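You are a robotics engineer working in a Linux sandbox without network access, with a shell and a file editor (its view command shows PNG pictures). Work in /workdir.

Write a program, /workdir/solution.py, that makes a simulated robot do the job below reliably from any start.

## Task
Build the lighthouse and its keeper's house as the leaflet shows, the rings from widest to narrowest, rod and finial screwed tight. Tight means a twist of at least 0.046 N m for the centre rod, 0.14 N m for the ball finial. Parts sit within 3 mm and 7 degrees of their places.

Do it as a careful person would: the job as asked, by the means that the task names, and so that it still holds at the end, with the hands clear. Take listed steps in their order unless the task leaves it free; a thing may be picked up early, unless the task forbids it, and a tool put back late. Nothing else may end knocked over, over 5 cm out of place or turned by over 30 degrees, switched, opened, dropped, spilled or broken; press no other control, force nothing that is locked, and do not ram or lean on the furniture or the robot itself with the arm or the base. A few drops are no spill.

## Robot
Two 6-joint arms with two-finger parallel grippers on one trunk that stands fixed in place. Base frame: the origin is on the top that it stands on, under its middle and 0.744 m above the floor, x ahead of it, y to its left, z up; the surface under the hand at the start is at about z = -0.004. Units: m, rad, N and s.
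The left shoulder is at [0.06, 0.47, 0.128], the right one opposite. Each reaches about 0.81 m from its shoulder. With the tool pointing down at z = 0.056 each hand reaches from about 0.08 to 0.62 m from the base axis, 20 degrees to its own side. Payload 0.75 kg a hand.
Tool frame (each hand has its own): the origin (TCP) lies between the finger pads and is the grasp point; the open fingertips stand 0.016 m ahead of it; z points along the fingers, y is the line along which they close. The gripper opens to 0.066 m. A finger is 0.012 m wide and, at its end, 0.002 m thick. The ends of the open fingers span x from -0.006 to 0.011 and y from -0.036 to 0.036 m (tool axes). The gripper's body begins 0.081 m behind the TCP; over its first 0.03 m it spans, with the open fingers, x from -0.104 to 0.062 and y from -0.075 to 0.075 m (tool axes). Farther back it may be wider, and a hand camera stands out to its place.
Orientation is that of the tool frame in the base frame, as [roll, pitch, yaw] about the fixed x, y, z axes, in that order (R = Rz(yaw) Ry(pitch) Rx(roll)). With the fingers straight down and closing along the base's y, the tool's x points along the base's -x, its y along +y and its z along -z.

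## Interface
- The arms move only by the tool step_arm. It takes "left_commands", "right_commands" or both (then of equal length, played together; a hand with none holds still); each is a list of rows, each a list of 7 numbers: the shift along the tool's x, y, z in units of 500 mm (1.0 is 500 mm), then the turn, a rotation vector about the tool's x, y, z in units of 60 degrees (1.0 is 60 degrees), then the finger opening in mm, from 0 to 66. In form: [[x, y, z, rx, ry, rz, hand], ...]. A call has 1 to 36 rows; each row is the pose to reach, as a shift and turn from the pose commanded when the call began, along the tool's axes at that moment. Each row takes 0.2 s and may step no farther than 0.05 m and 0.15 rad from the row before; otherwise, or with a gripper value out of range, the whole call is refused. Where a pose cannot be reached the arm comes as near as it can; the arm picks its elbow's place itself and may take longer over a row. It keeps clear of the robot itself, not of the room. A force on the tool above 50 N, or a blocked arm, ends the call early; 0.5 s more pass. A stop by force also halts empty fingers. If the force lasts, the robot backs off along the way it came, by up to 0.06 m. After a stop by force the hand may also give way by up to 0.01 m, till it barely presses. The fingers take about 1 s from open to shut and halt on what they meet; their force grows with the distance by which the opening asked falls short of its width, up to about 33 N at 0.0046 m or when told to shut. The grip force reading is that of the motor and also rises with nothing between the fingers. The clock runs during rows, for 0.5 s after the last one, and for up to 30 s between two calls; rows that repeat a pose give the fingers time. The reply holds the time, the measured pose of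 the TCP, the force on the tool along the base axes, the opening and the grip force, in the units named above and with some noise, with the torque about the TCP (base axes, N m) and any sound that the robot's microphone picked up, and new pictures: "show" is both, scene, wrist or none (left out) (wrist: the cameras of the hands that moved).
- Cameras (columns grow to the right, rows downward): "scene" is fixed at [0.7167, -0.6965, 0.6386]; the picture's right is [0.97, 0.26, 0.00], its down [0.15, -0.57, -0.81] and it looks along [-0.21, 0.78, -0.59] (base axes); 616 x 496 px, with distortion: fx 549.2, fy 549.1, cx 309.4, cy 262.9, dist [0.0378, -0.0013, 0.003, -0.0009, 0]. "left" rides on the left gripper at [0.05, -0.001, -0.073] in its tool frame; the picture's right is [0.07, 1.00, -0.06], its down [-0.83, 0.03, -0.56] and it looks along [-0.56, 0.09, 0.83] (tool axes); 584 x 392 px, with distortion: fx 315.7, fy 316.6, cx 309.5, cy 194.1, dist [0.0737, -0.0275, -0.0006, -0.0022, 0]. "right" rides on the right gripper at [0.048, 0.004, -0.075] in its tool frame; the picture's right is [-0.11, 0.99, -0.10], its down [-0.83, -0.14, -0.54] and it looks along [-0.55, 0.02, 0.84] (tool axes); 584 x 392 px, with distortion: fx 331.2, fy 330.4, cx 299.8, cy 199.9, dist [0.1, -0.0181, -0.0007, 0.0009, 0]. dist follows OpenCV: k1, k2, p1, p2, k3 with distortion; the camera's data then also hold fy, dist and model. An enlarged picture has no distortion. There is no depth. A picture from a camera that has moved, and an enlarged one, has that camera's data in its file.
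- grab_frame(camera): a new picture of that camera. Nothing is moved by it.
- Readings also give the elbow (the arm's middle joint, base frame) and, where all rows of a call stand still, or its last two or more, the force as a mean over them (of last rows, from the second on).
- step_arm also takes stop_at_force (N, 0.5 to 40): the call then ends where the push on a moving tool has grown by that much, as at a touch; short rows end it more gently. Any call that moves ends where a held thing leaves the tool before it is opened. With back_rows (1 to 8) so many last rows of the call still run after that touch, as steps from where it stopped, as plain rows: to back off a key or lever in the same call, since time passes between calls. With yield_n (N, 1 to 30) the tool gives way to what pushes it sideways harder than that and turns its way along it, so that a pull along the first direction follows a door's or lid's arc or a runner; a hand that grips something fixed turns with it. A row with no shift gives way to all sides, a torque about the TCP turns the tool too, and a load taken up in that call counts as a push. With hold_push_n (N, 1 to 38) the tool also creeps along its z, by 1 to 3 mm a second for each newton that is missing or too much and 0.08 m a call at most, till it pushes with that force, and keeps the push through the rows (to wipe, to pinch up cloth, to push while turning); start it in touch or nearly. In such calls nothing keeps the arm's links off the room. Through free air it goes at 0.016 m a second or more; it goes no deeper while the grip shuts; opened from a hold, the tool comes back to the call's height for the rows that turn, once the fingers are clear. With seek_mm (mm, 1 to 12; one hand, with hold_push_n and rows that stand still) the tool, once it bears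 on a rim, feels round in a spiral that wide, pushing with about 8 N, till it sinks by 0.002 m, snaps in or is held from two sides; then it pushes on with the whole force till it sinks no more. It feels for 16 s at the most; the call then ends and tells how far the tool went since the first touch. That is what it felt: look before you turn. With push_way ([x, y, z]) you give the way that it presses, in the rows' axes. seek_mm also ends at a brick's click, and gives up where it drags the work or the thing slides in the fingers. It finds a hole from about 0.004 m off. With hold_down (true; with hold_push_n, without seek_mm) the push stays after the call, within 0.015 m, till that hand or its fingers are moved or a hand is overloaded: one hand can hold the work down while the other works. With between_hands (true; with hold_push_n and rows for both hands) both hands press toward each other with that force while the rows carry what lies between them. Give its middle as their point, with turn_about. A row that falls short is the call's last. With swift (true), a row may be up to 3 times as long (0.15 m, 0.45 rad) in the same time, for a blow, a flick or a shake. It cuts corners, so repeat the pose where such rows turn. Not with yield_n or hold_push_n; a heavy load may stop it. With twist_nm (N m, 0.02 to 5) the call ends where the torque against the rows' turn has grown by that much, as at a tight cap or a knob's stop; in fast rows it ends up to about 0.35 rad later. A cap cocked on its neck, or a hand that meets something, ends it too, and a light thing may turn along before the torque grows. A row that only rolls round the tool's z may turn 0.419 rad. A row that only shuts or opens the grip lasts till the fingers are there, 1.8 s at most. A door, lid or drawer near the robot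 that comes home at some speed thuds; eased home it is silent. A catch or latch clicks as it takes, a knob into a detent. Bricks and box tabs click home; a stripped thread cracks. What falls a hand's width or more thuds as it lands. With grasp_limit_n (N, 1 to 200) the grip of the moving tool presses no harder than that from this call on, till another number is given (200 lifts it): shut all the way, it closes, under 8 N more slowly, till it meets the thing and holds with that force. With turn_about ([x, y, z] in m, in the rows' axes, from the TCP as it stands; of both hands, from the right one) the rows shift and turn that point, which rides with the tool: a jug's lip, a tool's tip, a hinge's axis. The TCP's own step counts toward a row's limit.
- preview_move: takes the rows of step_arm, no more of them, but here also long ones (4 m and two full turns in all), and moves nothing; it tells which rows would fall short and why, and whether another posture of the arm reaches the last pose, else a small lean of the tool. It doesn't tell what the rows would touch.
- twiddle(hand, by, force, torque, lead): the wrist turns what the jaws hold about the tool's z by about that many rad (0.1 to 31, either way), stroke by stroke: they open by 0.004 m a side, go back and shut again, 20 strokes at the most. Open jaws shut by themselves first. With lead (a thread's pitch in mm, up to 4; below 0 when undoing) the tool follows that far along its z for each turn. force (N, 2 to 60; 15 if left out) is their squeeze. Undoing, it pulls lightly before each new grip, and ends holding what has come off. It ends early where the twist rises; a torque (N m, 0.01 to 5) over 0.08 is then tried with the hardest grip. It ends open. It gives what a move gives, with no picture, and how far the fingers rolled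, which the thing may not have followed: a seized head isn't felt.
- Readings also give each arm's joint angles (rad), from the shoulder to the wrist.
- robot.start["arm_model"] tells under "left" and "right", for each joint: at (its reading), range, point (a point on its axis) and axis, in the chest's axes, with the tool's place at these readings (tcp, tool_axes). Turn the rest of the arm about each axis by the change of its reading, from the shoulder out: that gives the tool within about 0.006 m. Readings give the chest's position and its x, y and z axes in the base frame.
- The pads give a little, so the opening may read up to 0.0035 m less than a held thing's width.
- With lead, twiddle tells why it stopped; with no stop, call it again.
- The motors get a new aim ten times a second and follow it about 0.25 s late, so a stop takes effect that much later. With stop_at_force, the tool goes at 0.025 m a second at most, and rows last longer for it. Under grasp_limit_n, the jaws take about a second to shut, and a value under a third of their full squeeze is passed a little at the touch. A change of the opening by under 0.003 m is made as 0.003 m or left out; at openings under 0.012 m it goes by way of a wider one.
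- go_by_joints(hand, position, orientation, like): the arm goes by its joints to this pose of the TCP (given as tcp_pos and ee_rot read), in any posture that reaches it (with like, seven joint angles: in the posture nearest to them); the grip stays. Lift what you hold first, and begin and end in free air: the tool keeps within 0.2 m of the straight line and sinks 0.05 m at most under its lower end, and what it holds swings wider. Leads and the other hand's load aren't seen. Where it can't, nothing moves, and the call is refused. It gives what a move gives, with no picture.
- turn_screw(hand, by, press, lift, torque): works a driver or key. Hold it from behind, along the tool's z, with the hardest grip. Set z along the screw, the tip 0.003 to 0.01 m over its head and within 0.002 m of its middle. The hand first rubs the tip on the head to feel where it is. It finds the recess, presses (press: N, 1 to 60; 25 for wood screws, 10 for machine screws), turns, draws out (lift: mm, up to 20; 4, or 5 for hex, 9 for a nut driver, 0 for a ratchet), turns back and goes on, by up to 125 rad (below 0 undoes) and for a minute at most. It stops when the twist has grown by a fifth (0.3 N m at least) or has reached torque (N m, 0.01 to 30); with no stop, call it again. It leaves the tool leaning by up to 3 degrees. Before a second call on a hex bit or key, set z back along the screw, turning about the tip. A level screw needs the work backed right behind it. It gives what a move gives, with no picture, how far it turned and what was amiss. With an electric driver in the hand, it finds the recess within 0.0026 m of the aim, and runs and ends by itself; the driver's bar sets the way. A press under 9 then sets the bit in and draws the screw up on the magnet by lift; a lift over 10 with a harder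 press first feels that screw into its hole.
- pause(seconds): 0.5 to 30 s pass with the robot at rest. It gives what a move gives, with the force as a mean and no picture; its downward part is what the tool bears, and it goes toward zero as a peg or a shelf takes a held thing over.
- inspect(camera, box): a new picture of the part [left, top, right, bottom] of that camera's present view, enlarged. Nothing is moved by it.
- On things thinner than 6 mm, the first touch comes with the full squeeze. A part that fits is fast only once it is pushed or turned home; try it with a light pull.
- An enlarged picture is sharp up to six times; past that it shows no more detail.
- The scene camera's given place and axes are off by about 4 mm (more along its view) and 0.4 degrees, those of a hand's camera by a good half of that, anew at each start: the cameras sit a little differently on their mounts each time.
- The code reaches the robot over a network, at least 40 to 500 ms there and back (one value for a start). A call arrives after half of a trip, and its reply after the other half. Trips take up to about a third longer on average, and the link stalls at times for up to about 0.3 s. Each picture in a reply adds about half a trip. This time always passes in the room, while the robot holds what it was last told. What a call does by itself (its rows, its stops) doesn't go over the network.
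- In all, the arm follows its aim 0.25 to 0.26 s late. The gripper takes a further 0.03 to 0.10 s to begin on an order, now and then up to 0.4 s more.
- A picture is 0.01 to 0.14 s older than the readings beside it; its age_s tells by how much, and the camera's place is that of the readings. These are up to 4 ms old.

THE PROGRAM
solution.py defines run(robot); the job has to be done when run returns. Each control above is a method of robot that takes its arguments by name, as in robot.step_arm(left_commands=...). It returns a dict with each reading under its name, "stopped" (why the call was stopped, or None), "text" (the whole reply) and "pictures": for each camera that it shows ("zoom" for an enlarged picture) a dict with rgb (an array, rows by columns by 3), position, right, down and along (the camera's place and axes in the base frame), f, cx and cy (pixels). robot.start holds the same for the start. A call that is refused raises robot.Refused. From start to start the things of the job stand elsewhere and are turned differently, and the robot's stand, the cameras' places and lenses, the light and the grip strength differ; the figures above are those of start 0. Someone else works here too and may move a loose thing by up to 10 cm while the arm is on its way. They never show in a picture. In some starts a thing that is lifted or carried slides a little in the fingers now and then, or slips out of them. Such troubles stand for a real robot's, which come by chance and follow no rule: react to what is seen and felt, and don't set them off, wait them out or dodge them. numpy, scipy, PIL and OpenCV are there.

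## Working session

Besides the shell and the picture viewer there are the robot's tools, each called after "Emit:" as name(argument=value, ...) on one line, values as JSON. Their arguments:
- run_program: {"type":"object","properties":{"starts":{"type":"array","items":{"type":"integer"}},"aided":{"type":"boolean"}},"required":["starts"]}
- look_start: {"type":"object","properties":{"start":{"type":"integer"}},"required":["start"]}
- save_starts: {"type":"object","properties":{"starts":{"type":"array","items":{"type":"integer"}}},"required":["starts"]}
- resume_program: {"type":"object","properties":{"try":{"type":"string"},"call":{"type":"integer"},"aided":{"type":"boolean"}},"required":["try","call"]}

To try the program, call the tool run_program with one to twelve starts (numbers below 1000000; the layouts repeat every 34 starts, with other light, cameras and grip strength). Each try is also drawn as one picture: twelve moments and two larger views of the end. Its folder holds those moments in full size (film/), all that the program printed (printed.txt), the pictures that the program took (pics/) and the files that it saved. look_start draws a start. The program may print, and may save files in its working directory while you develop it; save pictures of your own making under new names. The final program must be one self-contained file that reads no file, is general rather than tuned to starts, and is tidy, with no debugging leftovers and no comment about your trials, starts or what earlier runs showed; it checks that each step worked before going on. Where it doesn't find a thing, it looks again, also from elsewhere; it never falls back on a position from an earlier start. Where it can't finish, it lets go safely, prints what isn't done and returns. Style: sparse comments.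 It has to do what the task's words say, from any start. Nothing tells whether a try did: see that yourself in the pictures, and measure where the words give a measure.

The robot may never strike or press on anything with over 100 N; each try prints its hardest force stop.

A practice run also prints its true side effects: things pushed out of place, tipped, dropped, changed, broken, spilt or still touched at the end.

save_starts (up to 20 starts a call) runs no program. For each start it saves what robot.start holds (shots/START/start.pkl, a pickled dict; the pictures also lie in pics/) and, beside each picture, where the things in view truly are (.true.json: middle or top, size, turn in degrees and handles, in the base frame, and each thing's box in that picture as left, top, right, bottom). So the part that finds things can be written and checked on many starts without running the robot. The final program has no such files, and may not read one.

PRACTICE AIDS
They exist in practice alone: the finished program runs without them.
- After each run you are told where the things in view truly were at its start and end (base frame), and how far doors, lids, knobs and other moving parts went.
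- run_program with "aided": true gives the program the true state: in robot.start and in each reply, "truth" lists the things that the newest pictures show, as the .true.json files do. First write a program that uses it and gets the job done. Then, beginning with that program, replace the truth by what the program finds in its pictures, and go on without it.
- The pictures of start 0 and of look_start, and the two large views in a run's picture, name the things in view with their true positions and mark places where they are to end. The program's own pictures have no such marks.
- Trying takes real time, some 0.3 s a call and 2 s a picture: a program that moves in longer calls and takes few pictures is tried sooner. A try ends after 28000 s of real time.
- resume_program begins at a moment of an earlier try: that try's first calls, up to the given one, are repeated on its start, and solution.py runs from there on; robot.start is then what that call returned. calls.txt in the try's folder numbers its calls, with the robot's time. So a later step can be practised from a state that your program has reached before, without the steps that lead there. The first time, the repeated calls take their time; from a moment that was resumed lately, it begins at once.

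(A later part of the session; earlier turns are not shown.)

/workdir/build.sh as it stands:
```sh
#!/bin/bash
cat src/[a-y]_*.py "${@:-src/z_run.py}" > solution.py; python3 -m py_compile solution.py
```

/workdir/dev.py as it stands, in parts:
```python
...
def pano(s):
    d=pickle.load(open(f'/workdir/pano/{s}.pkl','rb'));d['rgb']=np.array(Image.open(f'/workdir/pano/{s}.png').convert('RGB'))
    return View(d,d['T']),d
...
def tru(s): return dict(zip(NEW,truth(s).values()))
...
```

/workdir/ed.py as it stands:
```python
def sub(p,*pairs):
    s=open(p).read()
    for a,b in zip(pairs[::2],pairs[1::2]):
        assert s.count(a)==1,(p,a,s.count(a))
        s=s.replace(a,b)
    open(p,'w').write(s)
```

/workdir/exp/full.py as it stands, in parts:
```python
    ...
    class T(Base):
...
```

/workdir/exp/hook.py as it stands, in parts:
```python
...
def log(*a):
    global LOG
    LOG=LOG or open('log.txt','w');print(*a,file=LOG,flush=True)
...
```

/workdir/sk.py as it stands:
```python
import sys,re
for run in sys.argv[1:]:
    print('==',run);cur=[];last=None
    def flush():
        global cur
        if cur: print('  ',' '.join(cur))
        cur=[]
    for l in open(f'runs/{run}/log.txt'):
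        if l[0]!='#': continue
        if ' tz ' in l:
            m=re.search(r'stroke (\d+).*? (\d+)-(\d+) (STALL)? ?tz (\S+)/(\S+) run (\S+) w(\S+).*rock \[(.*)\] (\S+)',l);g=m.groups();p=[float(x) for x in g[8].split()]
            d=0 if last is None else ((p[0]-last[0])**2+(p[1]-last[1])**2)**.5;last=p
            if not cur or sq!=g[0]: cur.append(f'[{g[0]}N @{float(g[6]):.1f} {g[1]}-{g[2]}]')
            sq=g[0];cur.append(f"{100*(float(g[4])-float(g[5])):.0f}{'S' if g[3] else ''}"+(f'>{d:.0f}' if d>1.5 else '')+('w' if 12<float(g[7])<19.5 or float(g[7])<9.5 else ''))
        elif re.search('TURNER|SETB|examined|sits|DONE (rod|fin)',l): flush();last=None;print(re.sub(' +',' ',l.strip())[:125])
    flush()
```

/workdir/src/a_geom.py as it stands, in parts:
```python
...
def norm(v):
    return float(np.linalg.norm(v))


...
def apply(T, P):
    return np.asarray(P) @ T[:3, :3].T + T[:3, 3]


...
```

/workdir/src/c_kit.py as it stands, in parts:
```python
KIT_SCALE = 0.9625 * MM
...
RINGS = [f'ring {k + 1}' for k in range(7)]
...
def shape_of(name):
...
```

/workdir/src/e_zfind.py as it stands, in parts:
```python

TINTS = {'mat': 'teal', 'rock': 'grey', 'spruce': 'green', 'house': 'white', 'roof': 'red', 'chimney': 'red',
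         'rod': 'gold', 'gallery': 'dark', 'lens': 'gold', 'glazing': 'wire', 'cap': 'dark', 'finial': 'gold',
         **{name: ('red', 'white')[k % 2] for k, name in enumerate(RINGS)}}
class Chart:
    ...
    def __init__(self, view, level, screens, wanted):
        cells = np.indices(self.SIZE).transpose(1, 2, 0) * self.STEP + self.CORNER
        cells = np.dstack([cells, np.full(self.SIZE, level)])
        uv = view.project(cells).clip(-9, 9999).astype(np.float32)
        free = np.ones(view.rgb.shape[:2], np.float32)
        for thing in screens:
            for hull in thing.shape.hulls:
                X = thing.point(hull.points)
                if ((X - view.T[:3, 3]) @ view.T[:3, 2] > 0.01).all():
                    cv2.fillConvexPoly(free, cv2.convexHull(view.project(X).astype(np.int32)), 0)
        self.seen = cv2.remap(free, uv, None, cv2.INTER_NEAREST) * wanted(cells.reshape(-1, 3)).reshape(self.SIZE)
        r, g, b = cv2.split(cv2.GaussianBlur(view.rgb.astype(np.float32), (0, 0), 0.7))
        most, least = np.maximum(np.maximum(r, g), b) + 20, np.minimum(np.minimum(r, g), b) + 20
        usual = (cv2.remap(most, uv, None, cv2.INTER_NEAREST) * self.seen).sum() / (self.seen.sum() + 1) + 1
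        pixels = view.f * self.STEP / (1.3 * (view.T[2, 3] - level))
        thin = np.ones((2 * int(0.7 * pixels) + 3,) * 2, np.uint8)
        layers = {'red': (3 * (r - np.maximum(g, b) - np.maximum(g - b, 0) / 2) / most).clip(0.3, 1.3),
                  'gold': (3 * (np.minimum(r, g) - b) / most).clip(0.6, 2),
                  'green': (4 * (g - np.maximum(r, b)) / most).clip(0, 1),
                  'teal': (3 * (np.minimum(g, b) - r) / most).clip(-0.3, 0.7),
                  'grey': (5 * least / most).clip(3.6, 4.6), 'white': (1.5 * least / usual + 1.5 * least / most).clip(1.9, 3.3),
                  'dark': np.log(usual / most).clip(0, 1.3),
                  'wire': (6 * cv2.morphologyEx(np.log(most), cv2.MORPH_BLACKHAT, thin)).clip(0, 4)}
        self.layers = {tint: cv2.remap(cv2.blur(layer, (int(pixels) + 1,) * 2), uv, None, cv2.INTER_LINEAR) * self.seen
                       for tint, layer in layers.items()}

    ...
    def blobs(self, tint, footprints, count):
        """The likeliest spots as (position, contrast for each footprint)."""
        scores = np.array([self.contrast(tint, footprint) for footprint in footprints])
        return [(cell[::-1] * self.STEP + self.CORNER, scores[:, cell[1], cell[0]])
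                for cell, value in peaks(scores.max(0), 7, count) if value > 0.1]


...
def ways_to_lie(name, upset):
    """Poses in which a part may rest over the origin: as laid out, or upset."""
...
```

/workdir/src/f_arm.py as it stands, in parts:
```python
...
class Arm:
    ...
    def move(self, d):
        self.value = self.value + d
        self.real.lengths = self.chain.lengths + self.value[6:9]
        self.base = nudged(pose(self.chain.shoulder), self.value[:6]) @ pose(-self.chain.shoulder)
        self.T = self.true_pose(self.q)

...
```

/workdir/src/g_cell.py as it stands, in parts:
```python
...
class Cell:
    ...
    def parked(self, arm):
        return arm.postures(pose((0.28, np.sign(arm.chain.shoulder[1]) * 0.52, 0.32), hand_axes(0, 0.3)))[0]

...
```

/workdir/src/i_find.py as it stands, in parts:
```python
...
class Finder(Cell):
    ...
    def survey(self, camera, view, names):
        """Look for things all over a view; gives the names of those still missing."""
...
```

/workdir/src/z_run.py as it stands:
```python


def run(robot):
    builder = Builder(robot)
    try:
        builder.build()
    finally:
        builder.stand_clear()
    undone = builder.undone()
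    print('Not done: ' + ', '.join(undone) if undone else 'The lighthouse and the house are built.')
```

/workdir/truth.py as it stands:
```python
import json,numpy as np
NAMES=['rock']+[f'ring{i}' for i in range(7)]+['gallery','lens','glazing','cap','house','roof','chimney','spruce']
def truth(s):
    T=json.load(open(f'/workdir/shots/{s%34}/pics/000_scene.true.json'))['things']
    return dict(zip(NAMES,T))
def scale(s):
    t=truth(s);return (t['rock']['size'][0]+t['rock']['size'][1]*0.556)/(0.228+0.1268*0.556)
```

```bash
cd /workdir; cat t7.py; cat py; python3 -c "
import cv2
im=cv2.imread('pano/60.png');print(im.shape);cv2.imwrite('v/p60.jpg',cv2.resize(im,None,fx=.6,fy=.6,interpolation=cv2.INTER_AREA))"; ./py t7.py 60 2>&1 | tail -8
```

```text
from dev import *
import types
ALL=RINGS+['house','roof','chimney','spruce','rod','gallery','lens','glazing','cap','finial']
class F(Finder):
    def sightings(s,*a):
        f=super().sightings(*a)
        if getattr(s,"ch",None) is not a[2]: s.ch=a[2];s.last=[]
        s.last+=f;return f
    def adopt(s,camera,view,fit):
        n=fit.thing.name
        riv=[f for f in s.last if f is not fit and (f.thing.name==n)!=(norm(f.thing.point(f.thing.shape.corners.mean(0))-fit.thing.point(fit.thing.shape.corners.mean(0)))<0.02)]
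        r=max(riv,key=lambda f:f.rank,default=None)
        s.log[n]=f'{fit.rank:.2f} su{fit.surprise:4.1f} n{fit.count:3d}'+(f' | {r.thing.name} {r.rank:.2f} n{r.count} su{r.surprise:.1f}' if r else '')
        s.bad[n]=fit.merit<0.8 or (r and r.rank>fit.rank-0.1)
        return super().adopt(camera,view,fit)
for s in map(int,sys.argv[1:]):
    v,d=pano(s);c=F(types.SimpleNamespace(start=d['start']));c.log={};c.bad={}
    for a in c.arms: a.q=c.parked(a);a.move(0)
    t0=time.time();miss=c.survey(c.scene,v,["rock"]+ALL);print(s,'missing',miss,'t %.1f'%(time.time()-t0),'scale %.3f'%(c.scale.value/kscale(s)))
    tr=tru(s)
    for n,l in c.log.items():
        t=c.things[n];e=''
        if n in tr: e=(t.point((t.shape.corners.min(0)+t.shape.corners.max(0))/2)-tr[n]['centre'])/MM
        if n=='rock': e0=e
        if c.bad[n] or n=='rock' or (n in tr and norm(e-e0)>9): print('  %-8s'%n,l,np.round(e) if n in tr else '','tilt %.0f'%(angle(t.T[:3,2],EZ)/DEG))
    v.T=c.scene.T
    Image.fromarray(draw(v,c.things.values())).save(f'v/p{s}.png')
#!/bin/bash
cd /workdir; PYTHONPATH=/workdir:$PYTHONPATH exec python3 "$@"
(1388, 1712, 3)
60 missing ['rock'] t 16.6 scale 1.001
Traceback (most recent call last):
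  File "/workdir/t7.py", line 25, in <module>
    if c.bad[n] or n=='rock' or (n in tr and norm(e-e0)>9): print('  %-8s'%n,l,np.round(e) if n in tr else '','tilt %.0f'%(angle(t.T[:3,2],EZ)/DEG))
                                                    ^^
NameError: name 'e0' is not defined. Did you mean: 't0'?
```

View /workdir/v/p60.jpg

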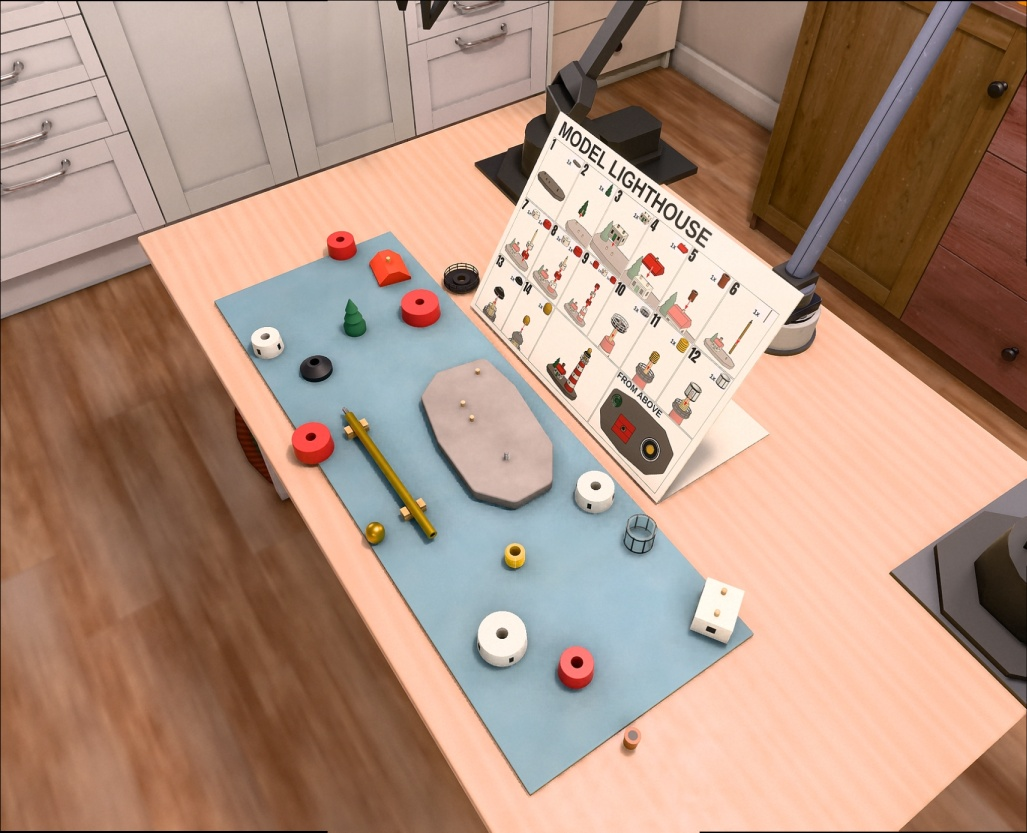

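```bash
cd /workdir; sed -i 's/    tr=tru(s)$/    tr=tru(s);e0=0/' t7.py; cat > t14.py <<'E'
from dev import *
import types
ALL=RINGS+['house','roof','chimney','spruce','rod','gallery','lens','glazing','cap','finial']
class F(Finder):
    def sightings(s,camera,view,chart,screens,name,upset,count):
        f=super().sightings(camera,view,chart,screens,name,upset,count)
        if name in sys.argv[2:]:
            seen=[]
            for x in sorted(f,key=lambda x:-x.rank):
                p=x.thing.T[:2,3]
                if all(norm(p-q)>.02 for q in seen) and len(seen)<4:
                    seen.append(p);print(name,upset,count,p.round(3),'rank %.2f merit %.2f n%d'%(x.rank,x.merit,x.count))
            tr=tru(int(sys.argv[1]))[name]['centre']
            fp=[apply(T, shape_of(name).corners * KIT_SCALE)[:, :2] for T in ways_to_lie(name,upset)]
            print('  blobs',[(k,round(float(c.max()),2)) for k,(p,c) in enumerate(chart.blobs(TINTS[name],fp if name=='rock' else fp[:1],60)) if norm(p-tr[:2])<.03])
        return f
s=int(sys.argv[1])
v,d=pano(s);c=F(types.SimpleNamespace(start=d['start']))
for a in c.arms: a.q=c.parked(a);a.move(0)
print(c.survey(c.scene,v,["rock"]+ALL))
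E
./py t14.py 60 rock chimney; python3 -c "
import cv2
im=cv2.imread('pano/60.png')[...,::-1]
for n,(x,y) in dict(rock=(800,740),mat=(900,1000),table=(1150,1250),chim=(1054,1243),chim2=(1046,1228),ring=(960,1135),white=(820,1060),leaf=(1130,250)).items(): print(n,im[y-2:y+3,x-2:x+3].mean((0,1)).round())"; ls pano/*.png | wc -l; ls pano/*.png | sed 's/pano.//;s/.png//' | sort -n | tr '\n' ' '
```

```text
rock False 12 [0.12 0.47] rank 0.38 merit 0.28 n96
rock False 12 [0.12 0.43] rank 0.35 merit 0.25 n118
  blobs []
rock False 30 [0.12 0.47] rank 0.38 merit 0.28 n96
rock False 30 [0.12 0.43] rank 0.35 merit 0.25 n118
  blobs []
rock True 30 [0.12 0.47] rank 0.25 merit 0.28 n96
rock True 30 [0.12 0.43] rank 0.22 merit 0.25 n118
  blobs []
chimney False 12 [ 0.73 -0.15] rank 0.47 merit 0.55 n36
chimney False 12 [ 0.73 -0.18] rank 0.36 merit 0.44 n36
chimney False 12 [ 0.47 -0.47] rank 0.33 merit 0.33 n36
chimney False 12 [ 0.42 -0.28] rank 0.31 merit 0.31 n38
  blobs [(13, 0.23)]
chimney False 30 [0.54 0.37] rank 0.74 merit 0.86 n38
chimney False 30 [ 0.72 -0.15] rank 0.47 merit 0.56 n36
chimney False 30 [ 0.72 -0.18] rank 0.33 merit 0.41 n36
chimney False 30 [ 0.72 -0.07] rank 0.20 merit 0.48 n36
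  blobs [(2, 0.23)]
chimney True 30 [ 0.71 -0.16] rank 0.74 merit 0.81 n30
chimney True 30 [ 0.71 -0.2 ] rank 0.59 merit 0.66 n29
chimney True 30 [ 0.73 -0.18] rank 0.59 merit 0.71 n29
chimney True 30 [ 0.64 -0.1 ] rank 0.54 merit 0.74 n36
  blobs [(2, 0.23)]
  blobs []
  blobs []
['rock']
rock [211. 183. 172.]
mat [165. 192. 203.]
table [255. 211. 191.]
chim [160.  87.  34.]
chim2 [219. 154. 130.]
ring [179.  30.  25.]
white [255. 246. 234.]
leaf [134.  92.  65.]
42
54 55 56 57 58 59 60 61 62 63 64 65 66 67 68 69 72 76 77 80 90 102 103 104 105 106 107 108 109 110 111 112 113 114 115 116 117 118 119 120 121 124 
```

```bash
cd /workdir; cat ed.py; python3 - <<'E'
import ed
ed.sub('src/e_zfind.py',"""        layers = {'red': (3 * (r - np.maximum(g, b) - np.maximum(g - b, 0) / 2) / most).clip(0.3, 1.3),
                  'gold': (3 * (np.minimum(r, g) - b) / most).clip(0.6, 2),
                  'green': (4 * (g - np.maximum(r, b)) / most).clip(0, 1),
                  'teal': (3 * (np.minimum(g, b) - r) / most).clip(-0.3, 0.7),
                  'grey': (5 * least / most).clip(3.6, 4.6), 'white': (1.5 * least / usual + 1.5 * least / most).clip(1.9, 3.3),
""","""        layers = {'red': (3 * (r - np.maximum(g, b) - np.maximum(g - b, 0) / 2) / most).clip(0.3, 1.3),
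                  'brown': (3 * (r - np.maximum(g, b)) / most).clip(0.3, 1.3) + np.log(usual / most).clip(-0.3, 0),
                  'gold': (3 * (np.minimum(r, g) - b) / most).clip(0.6, 2),
                  'green': (4 * (g - np.maximum(r, b)) / most).clip(0, 1),
                  'teal': teal, 'grey': (5 * least / most).clip(3.6, 4.6) - teal,
                  'white': (1.5 * least / usual + 1.5 * least / most).clip(1.9, 3.3),
""")
ed.sub('src/e_zfind.py',"""        layers = {'red'""","""        teal = (3 * (np.minimum(g, b) - r) / most).clip(-0.3, 0.7)
        layers = {'red'""")
ed.sub('src/e_zfind.py',"'chimney': 'red'","'chimney': 'brown'")
E
./build.sh exp/hook.py exp/full.py; head -20 dev.py; P=$(ls pano/*.png | sed 's/pano.//;s/.png//' | sort -n); echo $P | xargs -n 21 -P2 sh -c 'OMP_NUM_THREADS=1 ./py t7.py "$@" > v/t7_$1.txt 2>&1' _; cat v/t7_54.txt v/t7_102.txt | grep -E "missing|rock|chimney" | paste -s | sed 's/\t\([0-9]* missing\)/\n\1/g' | sed 's/  */ /g' | cut -c1-200
```

```text
def sub(p,*pairs):
    s=open(p).read()
    for a,b in zip(pairs[::2],pairs[1::2]):
        assert s.count(a)==1,(p,a,s.count(a))
        s=s.replace(a,b)
    open(p,'w').write(s)
import glob,json,pickle,sys,os,time
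for _f in sorted(glob.glob('/workdir/src/[a-y]_*.py')): exec(compile(open(_f).read(),_f,'exec'))
from truth import truth,NAMES,scale as tscale
from PIL import Image
np.set_printoptions(precision=2,suppress=True,linewidth=220)
def kscale(s): return tscale(s)*0.9625*MM
def load(f):
    p=json.load(open(f[:-4]+'.json'));p['rgb']=np.array(Image.open(f).convert('RGB'));return p
def sheet(ims,out,cols):
    w=max(i.shape[1] for i in ims);h=max(i.shape[0] for i in ims)
    W=np.zeros((h*((len(ims)+cols-1)//cols),w*min(cols,len(ims)),3),np.uint8)
    for k,i in enumerate(ims): W[(k//cols)*h:(k//cols)*h+i.shape[0],(k%cols)*w:(k%cols)*w+i.shape[1]]=i
    Image.fromarray(W).save(out)
def logpics(run):
    L=pickle.load(open(run+'/log.pkl','rb'));files=sorted(glob.glob(run+'/pics/*zoom.png'));k=0
    for e in L:
        if 'zoom' in e['r']['pictures']: e['file']=files[k];k+=1
    return L
def meas(r,h): return pose(r[h+'_tcp_pos'],Rotation.from_euler('xyz',r[h+'_ee_rot']).as_matrix())
def start(s): return pickle.load(open(f'/workdir/shots/{s}/start.pkl','rb'))
54 missing [] t 11.6 scale 1.000	 rock 0.92 su 2.5 n166 | rock 0.46 n132 su0.7 [ 6. -7. -0.] tilt 0
55 missing [] t 16.4 scale 1.001	 rock 0.92 su 2.9 n182 | rock 0.37 n172 su2.4 [ 4. -6. 0.] tilt 0
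56 missing [] t 16.0 scale 1.011	 rock 0.89 su 2.0 n172 | rock 0.36 n162 su0.5 [-3. 3. -4.] tilt 0	 chimney 0.68 su 2.6 n 36 [-2. 5. -4.] tilt 92
57 missing [] t 29.9 scale 0.998	 rock 0.93 su 3.2 n227 | rock 0.39 n225 su2.3 [-1. -9. -0.] tilt 0
58 missing [] t 12.5 scale 1.003	 rock 0.89 su 2.5 n217 | rock 0.34 n214 su3.2 [-1. 14. -1.] tilt 0
59 missing [] t 11.9 scale 1.008	 rock 0.91 su 3.7 n209 | rock 0.51 n157 su1.0 [-4. -7. -3.] tilt 0
60 missing [] t 11.3 scale 1.000	 rock 0.84 su 2.0 n167 | rock 0.43 n83 su4.4 [ 3. 14. 0.] tilt 0
61 missing [] t 12.9 scale 1.005	 rock 0.89 su 2.2 n168 | rock 0.35 n182 su0.6 [ 4. -1. -5.] tilt 0
62 missing [] t 13.3 scale 1.011	 rock 0.94 su 2.4 n223 | rock 0.38 n222 su0.8 [-0. -6. -5.] tilt 0
63 missing [] t 14.9 scale 1.004	 rock 0.95 su 2.8 n176 | rock 0.36 n188 su0.4 [ 3. -7. 1.] tilt 0
64 missing [] t 11.6 scale 1.009	 rock 0.96 su 3.6 n191 | rock 0.38 n190 su1.4 [ 4. 3. -4.] tilt 0
65 missing [] t 16.2 scale 1.006	 rock 0.85 su 1.9 n181 | rock 0.41 n182 su0.9 [1. 3. 2.] tilt 0
66 missing [] t 15.4 scale 1.002	 rock 0.92 su 2.0 n185 | rock 0.36 n182 su4.3 [ 9. 1. -4.] tilt 0
67 missing [] t 11.8 scale 0.999	 rock 0.99 su 2.5 n167 | rock 0.40 n187 su0.1 [8. 6. 1.] tilt 0
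68 missing [] t 11.5 scale 1.014	 rock 1.01 su 3.5 n184 | rock 0.48 n182 su0.2 [-5. -8. -3.] tilt 0
69 missing [] t 15.8 scale 1.007	 rock 0.93 su 1.5 n180 | rock 0.39 n179 su0.6 [11. 4. -1.] tilt 0
72 missing [] t 13.1 scale 0.992	 rock 0.94 su 3.1 n208 | rock 0.40 n206 su3.0 [ 4. -5. 2.] tilt 0
76 missing [] t 13.6 scale 1.013	 rock 0.83 su 2.0 n178 | rock 0.39 n199 su0.3 [ 2. 1. -4.] tilt 0
77 missing [] t 16.1 scale 0.991	 rock 0.97 su 1.8 n194 | rock 0.37 n178 su3.9 [ 9. 17. 3.] tilt 0
80 missing [] t 12.9 scale 1.005	 rock 0.88 su 2.1 n203 | rock 0.38 n203 su0.4 [-2. -5. -2.] tilt 0
90 missing [] t 14.5 scale 1.004	 rock 0.89 su 4.4 n213 | rock 0.42 n212 su0.9 [ -0. -11. -1.] tilt 0	 chimney 0.75 su 0.6 n 35 [ -3. -16. -0.] tilt 89
102 missing [] t 11.8 scale 1.005	 rock 0.88 su 1.5 n204 | rock 0.36 n205 su1.3 [-1. 5. -1.] tilt 0
103 missing [] t 11.9 scale 0.997	 rock 0.98 su 1.7 n214 | rock 0.41 n216 su2.3 [-2. 2. -1.] tilt 0
104 missing [] t 12.9 scale 1.011	 rock 0.94 su 1.3 n161 | rock 0.44 n182 su0.3 [-7. 2. -6.] tilt 0
105 missing [] t 15.0 scale 0.995	 rock 0.91 su 1.6 n185 | rock 0.44 n89 su0.8 [ 6. 18. 0.] tilt 0
106 missing [] t 12.6 scale 1.002	 rock 0.95 su 4.6 n213 | rock 0.39 n154 su0.6 [-2. 0. -0.] tilt 0
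107 missing [] t 12.6 scale 0.996	 rock 0.93 su 3.6 n195 | rock 0.41 n178 su0.7 [ 5. 15. 2.] tilt 0
108 missing [] t 15.9 scale 1.005	 rock 0.91 su 2.2 n162 | rock 0.37 n174 su0.4 [-3. 8. -2.] tilt 0
109 missing [] t 13.8 scale 1.001	 rock 0.93 su 3.7 n163 | rock 0.39 n181 su1.9 [ 0. -3. -2.] tilt 0
110 missing [] t 14.8 scale 1.008	 rock 0.93 su 2.9 n195 | rock 0.40 n93 su1.4 [ 4. -5. -4.] tilt 0
111 missing [] t 25.9 scale 0.999	 rock 0.87 su 2.0 n190 | rock 0.41 n191 su2.2 [ -4. -14. 3.] tilt 0
112 missing [] t 11.2 scale 0.996	 rock 0.97 su 2.3 n172 | rock 0.39 n173 su1.6 [10. -1. -3.] tilt 0
113 missing [] t 13.7 scale 0.998	 rock 0.87 su 2.8 n187 | rock 0.36 n180 su0.2 [ -6. -11. 1.] tilt 0
114 missing [] t 13.0 scale 1.008	 rock 0.84 su 3.9 n183 | rock 0.37 n101 su0.9 [ 4. 7. -3.] tilt 0
115 missing [] t 13.3 scale 1.011	 rock 0.90 su 1.7 n173 | rock 0.39 n164 su1.4 [-12. 3. -6.] tilt 0
116 missing [] t 11.3 scale 0.999	 rock 0.98 su 4.7 n198 | rock 0.40 n196 su7.1 [-0. 1. -4.] tilt 0
117 missing [] t 16.9 scale 0.989	 rock 0.96 su 3.0 n185 | rock 0.38 n184 su1.7 [ 6. 20. 5.] tilt 0
118 missing [] t 12.9 scale 0.999	 rock 0.96 su 2.0 n217 | rock 0.41 n215 su0.2 [10. 1. -0.] tilt 0
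119 missing [] t 15.3 scale 1.005	 rock 0.96 su 2.4 n212 | rock 0.40 n213 su1.9 [-12. 3. -1.] tilt 0
120 missing [] t 12.1 scale 1.000	 rock 0.86 su 7.1 n197 | rock 0.41 n195 su0.7 [ 1. -0. -3.] tilt 0
121 missing [] t 17.8 scale 0.993	 rock 0.96 su 3.8 n189 | rock 0.37 n185 su1.9 [-0. 3. 4.] tilt 0
124 missing [] t 20.8 scale 1.005	 rock 0.93 su 2.9 n183 | rock 0.39 n183 su0.3 [-16. 4. -2.] tilt 0	 chimney 0.70 su 0.3 n 39 [-10. 6. -1.] tilt 89
```

```bash
cd /workdir; cp -r src old/src_ctx7; ./build.sh exp/hook.py exp/full.py; : > resume.txt
```

```text
(no output)
```

Emit:
run_program(starts=[122,123,124,125,126,127,128,129,130,131,132,133], aided=true)

```text
start 122: the simulator could not run this start; take another

start 123: the simulator could not run this start; take another

start 124: the simulator could not run this start; take another

start 125: the simulator could not run this start; take another

start 126: the simulator could not run this start; take another

start 127: the simulator could not run this start; take another

start 128: the simulator could not run this start; take another

start 129: the simulator could not run this start; take another

start 130: the simulator could not run this start; take another

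start 131: the simulator could not run this start; take another

start 132: the simulator could not run this start; take another

start 133: the simulator could not run this start; take another
```

```bash
cd /workdir; ls runs | tail -15; ls runs/030_start122 2>/dev/null | wc -l; tail -3 runs/030_start122/log.txt; df -h /workdir /tmp | cat; free -g; du -sh runs
```

```text
029_start65
029_start66
029_start67
030_start122
030_start123
030_start124
030_start125
030_start126
030_start127
030_start128
030_start129
030_start130
030_start131
030_start132
030_start133
502
   932l glazing  sh1.00 n14 su2 d[-0.2  0.1 -0.  -0.  -0.1  0. ] err[-1.  -2.3  2.4] tilt 0.6/0
   932l lens     NO sh1.00 n11 su6 d[-0.3  0.2  0.  -0.1 -0.2  0.2] err[-1.5 -2.3  2.4] tilt 0.4/0
#932 t1768 r5108 stroke 10 1-16 tz 0.28/0.31 run 5.00 w20.1 sq9 [-0.1 -0.1  2.9] rock [406.6 -87.2] 91.0
Filesystem      Size  Used Avail Use% Mounted on
/dev/vda        252G  9.9G   72G  13% /
/dev/vda        252G  9.9G   72G  13% /
               total        used        free      shared  buff/cache   available
Mem:               3           0           3           0           0           3
Swap:              0           0           0
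7.5G	runs
```

```bash
cd /workdir; uptime; for d in runs/030_*; do echo "== $d $(stat -c %y $d/log.txt | cut -c12-19) $(du -sh $d | cut -f1)"; grep -E "SETBACK|FINISHED|Traceback|Error|^!" $d/log.txt | cut -c1-170; grep -E "STEP" $d/log.txt | tail -1; grep '^#' $d/log.txt | tail -1 | cut -c1-100; done
```

```text
 19:16:25 up 12:09,  0 users,  load average: 0.01, 0.08, 0.22
== runs/030_start122 19:11:47 204M
#549 t978 r1864 SETBACK lost sight of the ring 6 < step take take
#761 t1337 r2452 STEP finial
#932 t1768 r5108 stroke 10 1-16 tz 0.28/0.31 run 5.00 w20.1 sq9 [-0.1 -0.1  2.9] rock [406.6 -87.2] 
== runs/030_start123 19:12:03 209M
#116 t160 r236 SETBACK the spruce does not go on < step fit thread
#866 t1678 r3546 STEP finial
#997 t2028 r5083 stroke 10 1-19 tz 0.34/0.34 run 4.12 w21.3 sq9 [-0.1  0.2  2.6] rock [434.  -17.3] 
== runs/030_start124 19:11:02 216M
#926 t1594 r3754 STEP finial
#1045 t1868 r4959 stroke 10 1-14 tz 0.18/0.37 run 2.44 w21.3 sq9 [-0.1 -0.1  5. ] rock [457.  -50.3]
== runs/030_start125 19:11:25 221M
!   [504 step_arm] stopped in row 7 (left hand): the held thing left the tool; the commanded pose is now the measured one 
#504 t934 r2110 SETBACK the left arm was stopped on its way < step lift glide follow send
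#504 t934 r2110 SETBACK lost sight of the ring 2 < 
#849 t1540 r3117 STEP finial
#1030 t1943 r5048 stroke 10 1-18 tz 0.30/0.28 run 4.96 w21.4 sq8 [ 0.6 -0.1  1.2] rock [ 400.2 -107.
== runs/030_start126 19:10:40 234M
#694 t1319 r3252 SETBACK lost sight of the gallery < step examine examine
#910 t1675 r3815 SETBACK it was not home < step
#912 t1681 r3818 STEP finial
#977 t1860 r4909 stroke 10 1-20 tz 0.27/0.28 run 2.77 w21.5 sq9 [ 0.5 -0.3  5.3] rock [428.6 -13.2] 
== runs/030_start127 19:11:02 189M
#185 t270 r448 SETBACK lost sight of the roof < step fit press_home watch watch
#785 t1393 r3055 STEP finial
#927 t1737 r4961 stroke 10 1-24 tz 0.34/0.35 run 4.79 w21.3 sq10 [ 0.2 -0.   1.8] rock [420.1  62.8]
== runs/030_start128 19:11:28 225M
#136 t166 r273 SETBACK the spruce does not go on < step fit thread
!   [565 step_arm] stopped in row 6 (right hand): the held thing left the tool; the commanded pose is now the measured one 
#565 t983 r2373 SETBACK the right arm was stopped on its way < step lift glide follow send
#566 t986 r2376 SETBACK lost sight of the ring 1 < 
#960 t1662 r3507 STEP finial
#1089 t1964 r5012 stroke 10 1-14 tz 0.35/0.30 run 2.85 w21.7 sq8 [ 0.7 -0.4  3.7] rock [462.9 -50.6]
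== runs/030_start129 19:10:56 185M
#760 t1446 r3869 SETBACK lost sight of the gallery < step fit thread watch watch
#863 t1650 r4145 STEP finial
#951 t1867 r4936 stroke 10 1-16 tz 0.31/0.31 run 1.56 w20.8 sq8 [ 0.2 -0.3  5.6] rock [462.3 -26.1] 
== runs/030_start130 19:11:44 214M
#918 t1812 r4151 STEP finial
#1025 t2059 r5068 stroke 10 1-14 tz 0.29/0.31 run 1.35 w19.7 sq9 [-0.4 -0.3  6.4] rock [431.6 -99.5]
== runs/030_start131 19:11:53 149M
#31 t90 r111 SETBACK lost sight of the spruce < step take take
#755 t1862 r5047 STEP gallery
#763 t1889 r5064 width 52.5/54.2 sq 15 [ 0.6  0.  -1.  -0.1  0.1  0. ]
== runs/030_start132 19:11:43 205M
#916 t1524 r3443 STEP finial
#1080 t1904 r5038 stroke 10 1-16 tz 0.21/0.24 run 5.00 w22.1 sq9 [-0.2 -0.2  0.8] rock [ 447.2 -128.
== runs/030_start133 19:12:02 255M
#643 t1218 r3323 SETBACK lost sight of the gallery < step take take
#659 t1242 r3349 SETBACK no clear way for the right arm < step examine examine views_of travel clear_way
#666 t1267 r3372 SETBACK no clear way for the right arm < step examine examine views_of travel clear_way
#673 t1293 r3396 SETBACK no clear way for the right arm < step examine examine views_of travel clear_way
#680 t1319 r3419 SETBACK no clear way for the right arm < step examine examine views_of travel clear_way
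#687 t1344 r3440 SETBACK no clear way for the right arm < step examine examine views_of travel clear_way
#694 t1370 r3463 SETBACK no clear way for the right arm < step examine examine views_of travel clear_way
#920 t1788 r4077 SETBACK it was not home < step
#943 t1822 r4167 SETBACK it was not home < step
#965 t1856 r4253 SETBACK it was not home < step
#989 t1890 r4338 SETBACK it was not home < step
#1014 t1926 r4439 SETBACK it was not home < step
#1041 t1964 r4555 SETBACK it was not home < step
#1068 t2000 r4651 SETBACK it was not home < step
#1094 t2036 r4745 SETBACK it was not home < step
#1121 t2074 r4843 SETBACK it was not home < step
#1148 t2111 r4948 SETBACK it was not home < step
#1174 t2147 r5045 SETBACK it was not home < step
#1150 t2117 r4952 STEP finial
#1174 t2147 r5045 SETBACK it was not home < step
```

```bash
cd /workdir; cat lg.sh; grep -n "STEP finial" runs/030_start133/log.txt | head -3; awk '/STEP finial/{f++} f>=1&&f<=2' runs/030_start133/log.txt | grep -vE "^   [0-9]+[slr] (ring|rock|house|roof|chim|spruce|gall|lens|glaz)" | cut -c1-150 | tail -75
```

```text
#!/bin/bash
# lg.sh run [pattern] [n]
grep -v '^   [0-9]' runs/$1*/log.txt | grep -E "${2:-.}" | tail -${3:-40} | cut -c1-190
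1087:#843 t1636 r3800 STEP finial
1207:#922 t1794 r4081 STEP finial
1237:#945 t1829 r4171 STEP finial
   885l finial   sh1.00 n37 su4 d[ 0.1 -0.1  0.4  0.  -0.  -0. ] 
   886r cap      sh0.97 n112 su0 d[-0.2  0.  -0.  -0.  -0.  -0. ] err[-2.4  4.8  2.6] tilt 0.1/0
   886r finial   sh0.95 n59 su0 d[ 0.   0.   0.  -0.1  0.2 -0. ] 
   886r rod      NO sh0.79 n8 su0 d[ 0. -0.  0.  0.  0. -0.] 
    886 line_up [ 0.9  0.1 11.2] tilt 0.4 rock [436.2  34.5] 79.5 [-11.6 -20.5  -7.5]
   888s cap      sh0.94 n148 su1 d[ 0.   0.  -0.1  0.  -0.  -0. ] err[-2.4  4.8  2.6] tilt 0.1/0
   888s finial   sh0.95 n37 su0 d[ 0.1 -0.1 -0.2 -0.3  0.1  0. ] 
   889l cap      sh0.91 n153 su1 d[ 0.1 -0.1 -0.1 -0.1  0.1  0. ] err[-2.4  4.8  2.6] tilt 0.1/0
   889l finial   sh0.97 n39 su2 d[-0.1 -0.2  0.1 -0.1 -0.2  0. ] 
   890r cap      sh0.97 n105 su0 d[-0.1  0.   0.1  0.  -0.  -0. ] err[-2.4  4.8  2.6] tilt 0.1/0
   890r finial   sh0.95 n63 su0 d[-0.   0.   0.  -0.   0.2 -0. ] 
   890r rod      sh0.94 n16 su0 d[ 0.  -0.   0.   0.   0.1 -0. ] 
    890 line_up [-0.4  0.1 14.1] tilt 0.9 rock [436.2  34.5] 79.4 [-0.1  0.  -7.4]
   892s cap      sh0.93 n132 su0 d[-0.  0. -0.  0. -0.  0.] err[-2.4  4.9  2.6] tilt 0.1/0
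   892s finial   sh0.89 n37 su0 d[-0.2  0.2 -0.2  0.1  0.1  0. ] 
   893l cap      sh0.92 n132 su1 d[ 0.1 -0.1 -0.1 -0.   0.1  0. ] err[-2.4  4.8  2.6] tilt 0.1/0
   893l finial   sh0.97 n39 su4 d[ 0.  -0.2  0.2  0.2 -0.1 -0. ] 
   894r cap      sh0.94 n124 su0 d[-0.1 -0.  -0.2 -0.   0.  -0. ] err[-2.4  4.8  2.6] tilt 0.1/0
   894r finial   sh0.92 n59 su0 d[ 0.1 -0.  -0.   0.2 -0.   0. ] 
    894 thread [-0.3 -0.   8.3] tilt 0.3 rock [436.2  34.5] 79.4 [14.6 22.2  6.6]
#894 t1752 r3984 let go drop 0
   897s cap      sh0.93 n132 su0 d[ 0.  0. -0.  0. -0. -0.] err[-2.4  4.9  2.6] tilt 0.1/0
   897s finial   sh0.98 n47 su1 d[ 0.1 -0.2 -0.1  1.2  0.7  0. ] 
   898l cap      sh0.92 n154 su1 d[ 0.1 -0.  -0.1 -0.1  0.1  0. ] err[-2.4  4.8  2.6] tilt 0.1/0
   898l finial   sh0.96 n62 su0 d[-0.  -0.1 -0.1 -0.3 -0.1  0. ] 
   899r finial   sh1.00 n31 su0 d[ 0.2 -0.   0.   0.3 -0.1 -0. ] 
    899 sits [-0.2 -0.1  8.2] tilt 1.3 rock [435.8  34.6] 79.1 
#899 t1756 r3991 pick left lean 30 cost 0.6
   902l finial   sh0.98 n105 su1 d[ 0.6 -0.8 -0.1 -0.4 -0.3 -0. ] 
   904l finial   sh0.98 n144 su1 d[-0.4 -0.2  0.8 -0.3 -0.1 -0.1] 
   906l finial   sh0.97 n151 su1 d[ 0.  -0.  -0.2 -0.4 -0.4 -0. ] 
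   908l finial   sh0.99 n153 su1 d[ 0.1 -0.   0.4 -0.3 -0.3  0. ] 
#909 t1775 r4009 width 20.7/22.2 sq 16 [-1.2  0.   0.4 -0.2 -0.2 -0.1]
   912s cap      sh0.95 n132 su1 d[-0.3  0.3 -0.   0.  -0.1  0.1] err[-2.7  5.1  2.6] tilt 0.1/0
   912s finial   sh0.93 n29 su0 d[-0.4  0.6  0.1  0.6  0.8  0. ] 
   913r cap      sh0.91 n144 su1 d[-1.4  1.7  0.9  0.1  0.1  0.1] err[-2.8  5.1  2.7] tilt 0.1/0
   913r finial   sh0.98 n65 su3 d[ 0.4  0.7 -0.2  2.2  0.1  0. ] 
   914l cap      sh0.93 n105 su1 d[ 0.1  0.6 -0.3  0.   0.   0. ] err[-2.8  5.1  2.7] tilt 0.1/0
   914l finial   sh0.95 n98 su3 d[-0.1 -0.3  0.2 -1.1 -0.3  0. ] 
    914 reseat [0.  0.2 8.4] tilt 1.0 rock [435.5  34.8] 79.1 [ 16.1 -15.6   8.8]
   916s cap      sh0.96 n132 su1 d[ 0.1  0.1 -0.   0.  -0.1 -0. ] err[-2.7  5.2  2.7] tilt 0.1/0
   916s finial   sh0.97 n26 su0 d[-0.  -0.1  0.2  0.2  0.2 -0. ] 
   917r cap      sh0.91 n144 su0 d[-0.1  0.  -0.  -0.  -0.  -0. ] err[-2.8  5.2  2.7] tilt 0.1/0
   917r finial   sh0.92 n65 su2 d[ 0.2  0.2 -0.1  1.   0.2 -0.1] 
   918l cap      sh0.92 n111 su1 d[ 0.1  0.2 -0.2  0.  -0.1  0. ] err[-2.8  5.2  2.6] tilt 0.1/0
   918l finial   sh0.95 n98 su2 d[-0.  -0.2  0.2 -0.1 -0.4 -0. ] 
    918 reseat [-0.   0.1  8.3] tilt 0.7 rock [435.6  34.9] 79.1 [ 15.2 -14.    8.2]
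#918 t1784 r4072 let go drop 0
#920 t1788 r4077 SETBACK it was not home < step
#922 t1794 r4081 STEP finial
   923s cap      sh0.95 n132 su0 d[ 0.   0.  -0.   0.  -0.1  0. ] err[-2.7  5.2  2.6] tilt 0.1/0
   923s finial   sh0.96 n47 su1 d[ 0.1 -0.2 -0.2  0.9  0.3 -0. ] 
   924r cap      sh0.88 n168 su0 d[-0.5  0.  -0.8 -0.1  0.1  0.1] err[-2.7  5.2  2.6] tilt 0.1/0
   924r finial   sh0.99 n70 su1 d[ 0.1  0.3 -0.   1.1 -0.7 -0.1] 
   925l finial   sh1.00 n36 su1 d[ 0.3 -0.8 -0.6  0.1 -0.1 -0. ] 
    925 sits [ 0.  -0.2  8.2] tilt 2.0 rock [435.5  35. ] 79.0 
#925 t1794 r4082 pick left lean 30 cost 0.6
   928l finial   sh0.97 n108 su2 d[-0.1 -0.6  0.4 -1.1  0.3 -0. ] 
   930l finial   sh0.98 n144 su0 d[-0.2  0.   0.5 -0.4 -0.1 -0. ] 
   932l finial   sh0.96 n153 su1 d[ 0.  -0.   0.2 -0.4 -0.3  0. ] 
#933 t1809 r4097 width 21.3/22.2 sq 16 [-2.2  0.  -3.6 -0.3 -0.6 -0.1]
   936s cap      sh0.95 n130 su0 d[-0.1  0.1 -0.   0.  -0.1  0. ] err[-2.8  4.3  2.6] tilt 0.1/0
   936s finial   sh1.00 n18 su0 d[-0.1  0.3 -0.1  0.9  1.1  0. ] 
   937r cap      sh0.93 n131 su1 d[-1.6  1.5  0.9  0.1  0.1  0.1] err[-2.9  4.2  2.6] tilt 0.1/0
   937r finial   sh0.93 n56 su3 d[ 0.6  0.5 -0.2  1.6 -1.4  0. ] 
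   938l finial   sh0.91 n124 su1 d[ 0.1  0.1 -0.1 -0.9  0.1 -0. ] 
   938l cap      sh0.94 n112 su1 d[-0.   0.4 -0.   0.1 -0.  -0.1] err[-2.9  4.3  2.6] tilt 0.1/0
    938 reseat [-0.1 -0.   8.4] tilt 1.4 rock [435.5  35. ] 79.1 [ 13.9 -15.1   8.6]
   940r cap      sh0.90 n139 su0 d[-0.   0.2 -0.  -0.  -0.   0. ] err[-2.9  4.4  2.6] tilt 0.1/0
   940r finial   sh0.94 n58 su1 d[ 0.   0.3  0.2  0.7 -0.  -0. ] 
   941l finial   sh0.91 n126 su0 d[ 0.  -0.1  0.1 -0.2 -0.1  0. ] 
   941l cap      sh0.96 n116 su0 d[ 0.1  0.1 -0.1  0.   0.  -0. ] err[-2.9  4.4  2.6] tilt 0.1/0
    941 reseat [-0.5 -0.5  8.3] tilt 0.8 rock [435.5  35.1] 79.1 [  8.7 -10.3   6.2]
#941 t1818 r4163 let go drop 0
#943 t1822 r4167 SETBACK it was not home < step
```

```bash
cd /workdir; for d in runs/02[678]_* runs/030_*; do echo -n "${d#runs/}: "; grep TURNER $d/log.txt | awk '{printf "%s ",$6}'; echo -n " | "; done | fold -w 220; echo; cat st.sh; ./lg.sh 030_start131 "STEP|SETBACK|TURNER" 30 | cut -c1-100; python3 sk.py 030_start131 030_start122 030_start123 030_start124
```

```text
026_start102:  | 026_start103:  | 026_start104:  | 026_start105:  | 026_start106:  | 026_start107:  | 026_start108:  | 026_start109:  | 026_start110:  | 026_start111:  | 026_start112:  | 026_start113:  | 027_start114: 32
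4 186  | 027_start115: 330  | 027_start116: 192 330 186 180 186 324 324 324 330 324 324 330  | 027_start117: 150 150 156  | 027_start118: 108 120 120 120 120 120  | 027_start119: 180 174 180 186  | 027_start120: 174 168 
168  | 027_start121: 162 156  | 028_start111: 5.0 6.1  | 028_start116: 6.4 6.1 0.6 -0.8  | 028_start118: 6.1 6.9 0.1  | 028_start54: 4.0 6.0 0.2 0.3  | 028_start55: 5.2 7.4  | 028_start56: 6.2 -0.0 7.0 -0.2 -0.0 0.1  | 0
28_start57: 4.2 6.2 0.0  | 028_start58:  | 030_start122: -0.7 7.6  | 030_start123: 6.1 6.8  | 030_start124: 5.8 7.2  | 030_start125: 4.2 5.9  | 030_start126: 6.5 7.9  | 030_start127: 4.8 6.3  | 030_start128: 5.0 6.0  | 0
30_start129: 4.9 7.0  | 030_start130: 5.7 7.6  | 030_start131: 6.0  | 030_start132: 5.6 6.7  | 030_start133: 6.6  | 
#!/bin/bash
grep -E '^#.*(stroke|TURNER|SETB|examined|sits|STEP (rod|fin)|DONE (rod|fin))' runs/$1/log.txt | sed -E 's/ t[0-9]+ r[0-9]+ stroke//; s/ +/ /g' | cut -c1-130
#4 t8 r6 STEP spruce
#31 t90 r111 SETBACK lost sight of the spruce < step take take
#33 t98 r117 STEP spruce
#93 t217 r268 STEP house
#153 t346 r427 STEP roof
#204 t438 r562 STEP chimney
#275 t594 r778 STEP rod
#327 t732 r957 TURNER h 6.0 left 142.5 home 9 lean 50 brace [ 5.2  3.  20.3]
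#532 t1321 r4525 STEP ring 1
#565 t1405 r4605 STEP ring 2
#593 t1485 r4681 STEP ring 3
#622 t1556 r4742 STEP ring 4
#660 t1642 r4825 STEP ring 5
#690 t1718 r4896 STEP ring 6
#726 t1796 r4970 STEP ring 7
#755 t1862 r5047 STEP gallery
== 030_start131
#31 t90 r111 SETBACK lost sight of the spruce < step take take
#54 t144 r170 examined spruce tilt 0 -> 0
#217 t484 r604 examined chimney tilt 0 -> 0
#327 t732 r957 TURNER h 6.0 left 142.5 home 9 lean 50 brace [ 5.2 3. 20.3]
   [10N @0.3 1-18] 1 -3 5 1 4 2 5 2 0 -2 -1 3 0 2 10 4 0 1 [200N @6.6 4-14] 15 -6 0 -4 -8 -3 -6 6 -10 6
#532 t1321 r4525 DONE rod [0. 0. 0.] rock [405.6 -49.6] 82.9
== 030_start122
#181 t287 r443 examined chimney tilt 1 -> 0
#296 t475 r759 TURNER h -0.7 right 142.5 home 10 lean 50 brace [-11.9 11.2 16. ]
   [200N @0.2 5-15] 4 -3 -2 -4 -5 -6 -1 -2 -5 -2 -4 -7
#390 t667 r1417 DONE rod [ 0. 0. -0.] rock [405.9 -89.2] 91.9
#549 t978 r1864 SETBACK lost sight of the ring 6 < step take take
#572 t1020 r1912 examined ring 6 tilt 0 -> 0
#773 t1370 r2484 examined finial tilt 0 -> 1
#820 t1462 r2762 TURNER h 7.6 left 127.5 home 8 lean 60 brace [-4.2 -3.6 22.1]
   [10N @0.3 1-16] 0 2 0 -2 -9 -2 4 3 1 -2 -3 1 2 -2 1 -3
== 030_start123
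#116 t160 r236 SETBACK the spruce does not go on < step fit thread
#144 t227 r309 examined spruce tilt 0 -> 0
#286 t451 r637 examined chimney tilt 0 -> 0
#381 t617 r894 TURNER h 6.1 left 157.5 home 10 lean 50 brace [ 8.8 5.2 21.6]
   [10N @0.4 1-20] -4 0 1 1 -1 -6 -2 -3 5 0 -2 -3 -5 -3 -8 -2 [200N @6.5 5-15] 34 8
#516 t993 r2515 DONE rod [ 0. -0. 0.] rock [432.3 -18.1] 105.0
#878 t1716 r3578 examined finial tilt 0 -> 1
#920 t1811 r3766 TURNER h 6.8 left 150.0 home 10 lean 50 brace [ 8. 2.3 18.7]
   [10N @0.4 1-19] 1 4 3 2 1 1 -5 -4 1 -2 0
== 030_start124
#286 t379 r602 examined chimney tilt 89 -> 88
#383 t542 r866 TURNER h 5.8 left 105.0 home 6 lean 50 brace [-4.9 -3.4 18.1]
   [10N @0.2 1-13] -5 1 2 2 0 2 1 3 -2 3 5 -7 6 4 7 1 -29 1 4 -1 6 -9 0 -9 16 [200N @6.5 1-11] 26 27
#581 t989 r2886 DONE rod [0. 0. 0.] rock [452.9 -48.1] 70.2
#938 t1628 r3778 examined finial tilt 0 -> 1
#982 t1710 r3936 TURNER h 7.2 left 112.5 home 7 lean 60 brace [-2. -1.7 19.3]
   [10N @0.3 1-14] -2 -7 3 7 2 -2 -3 2 -19
```

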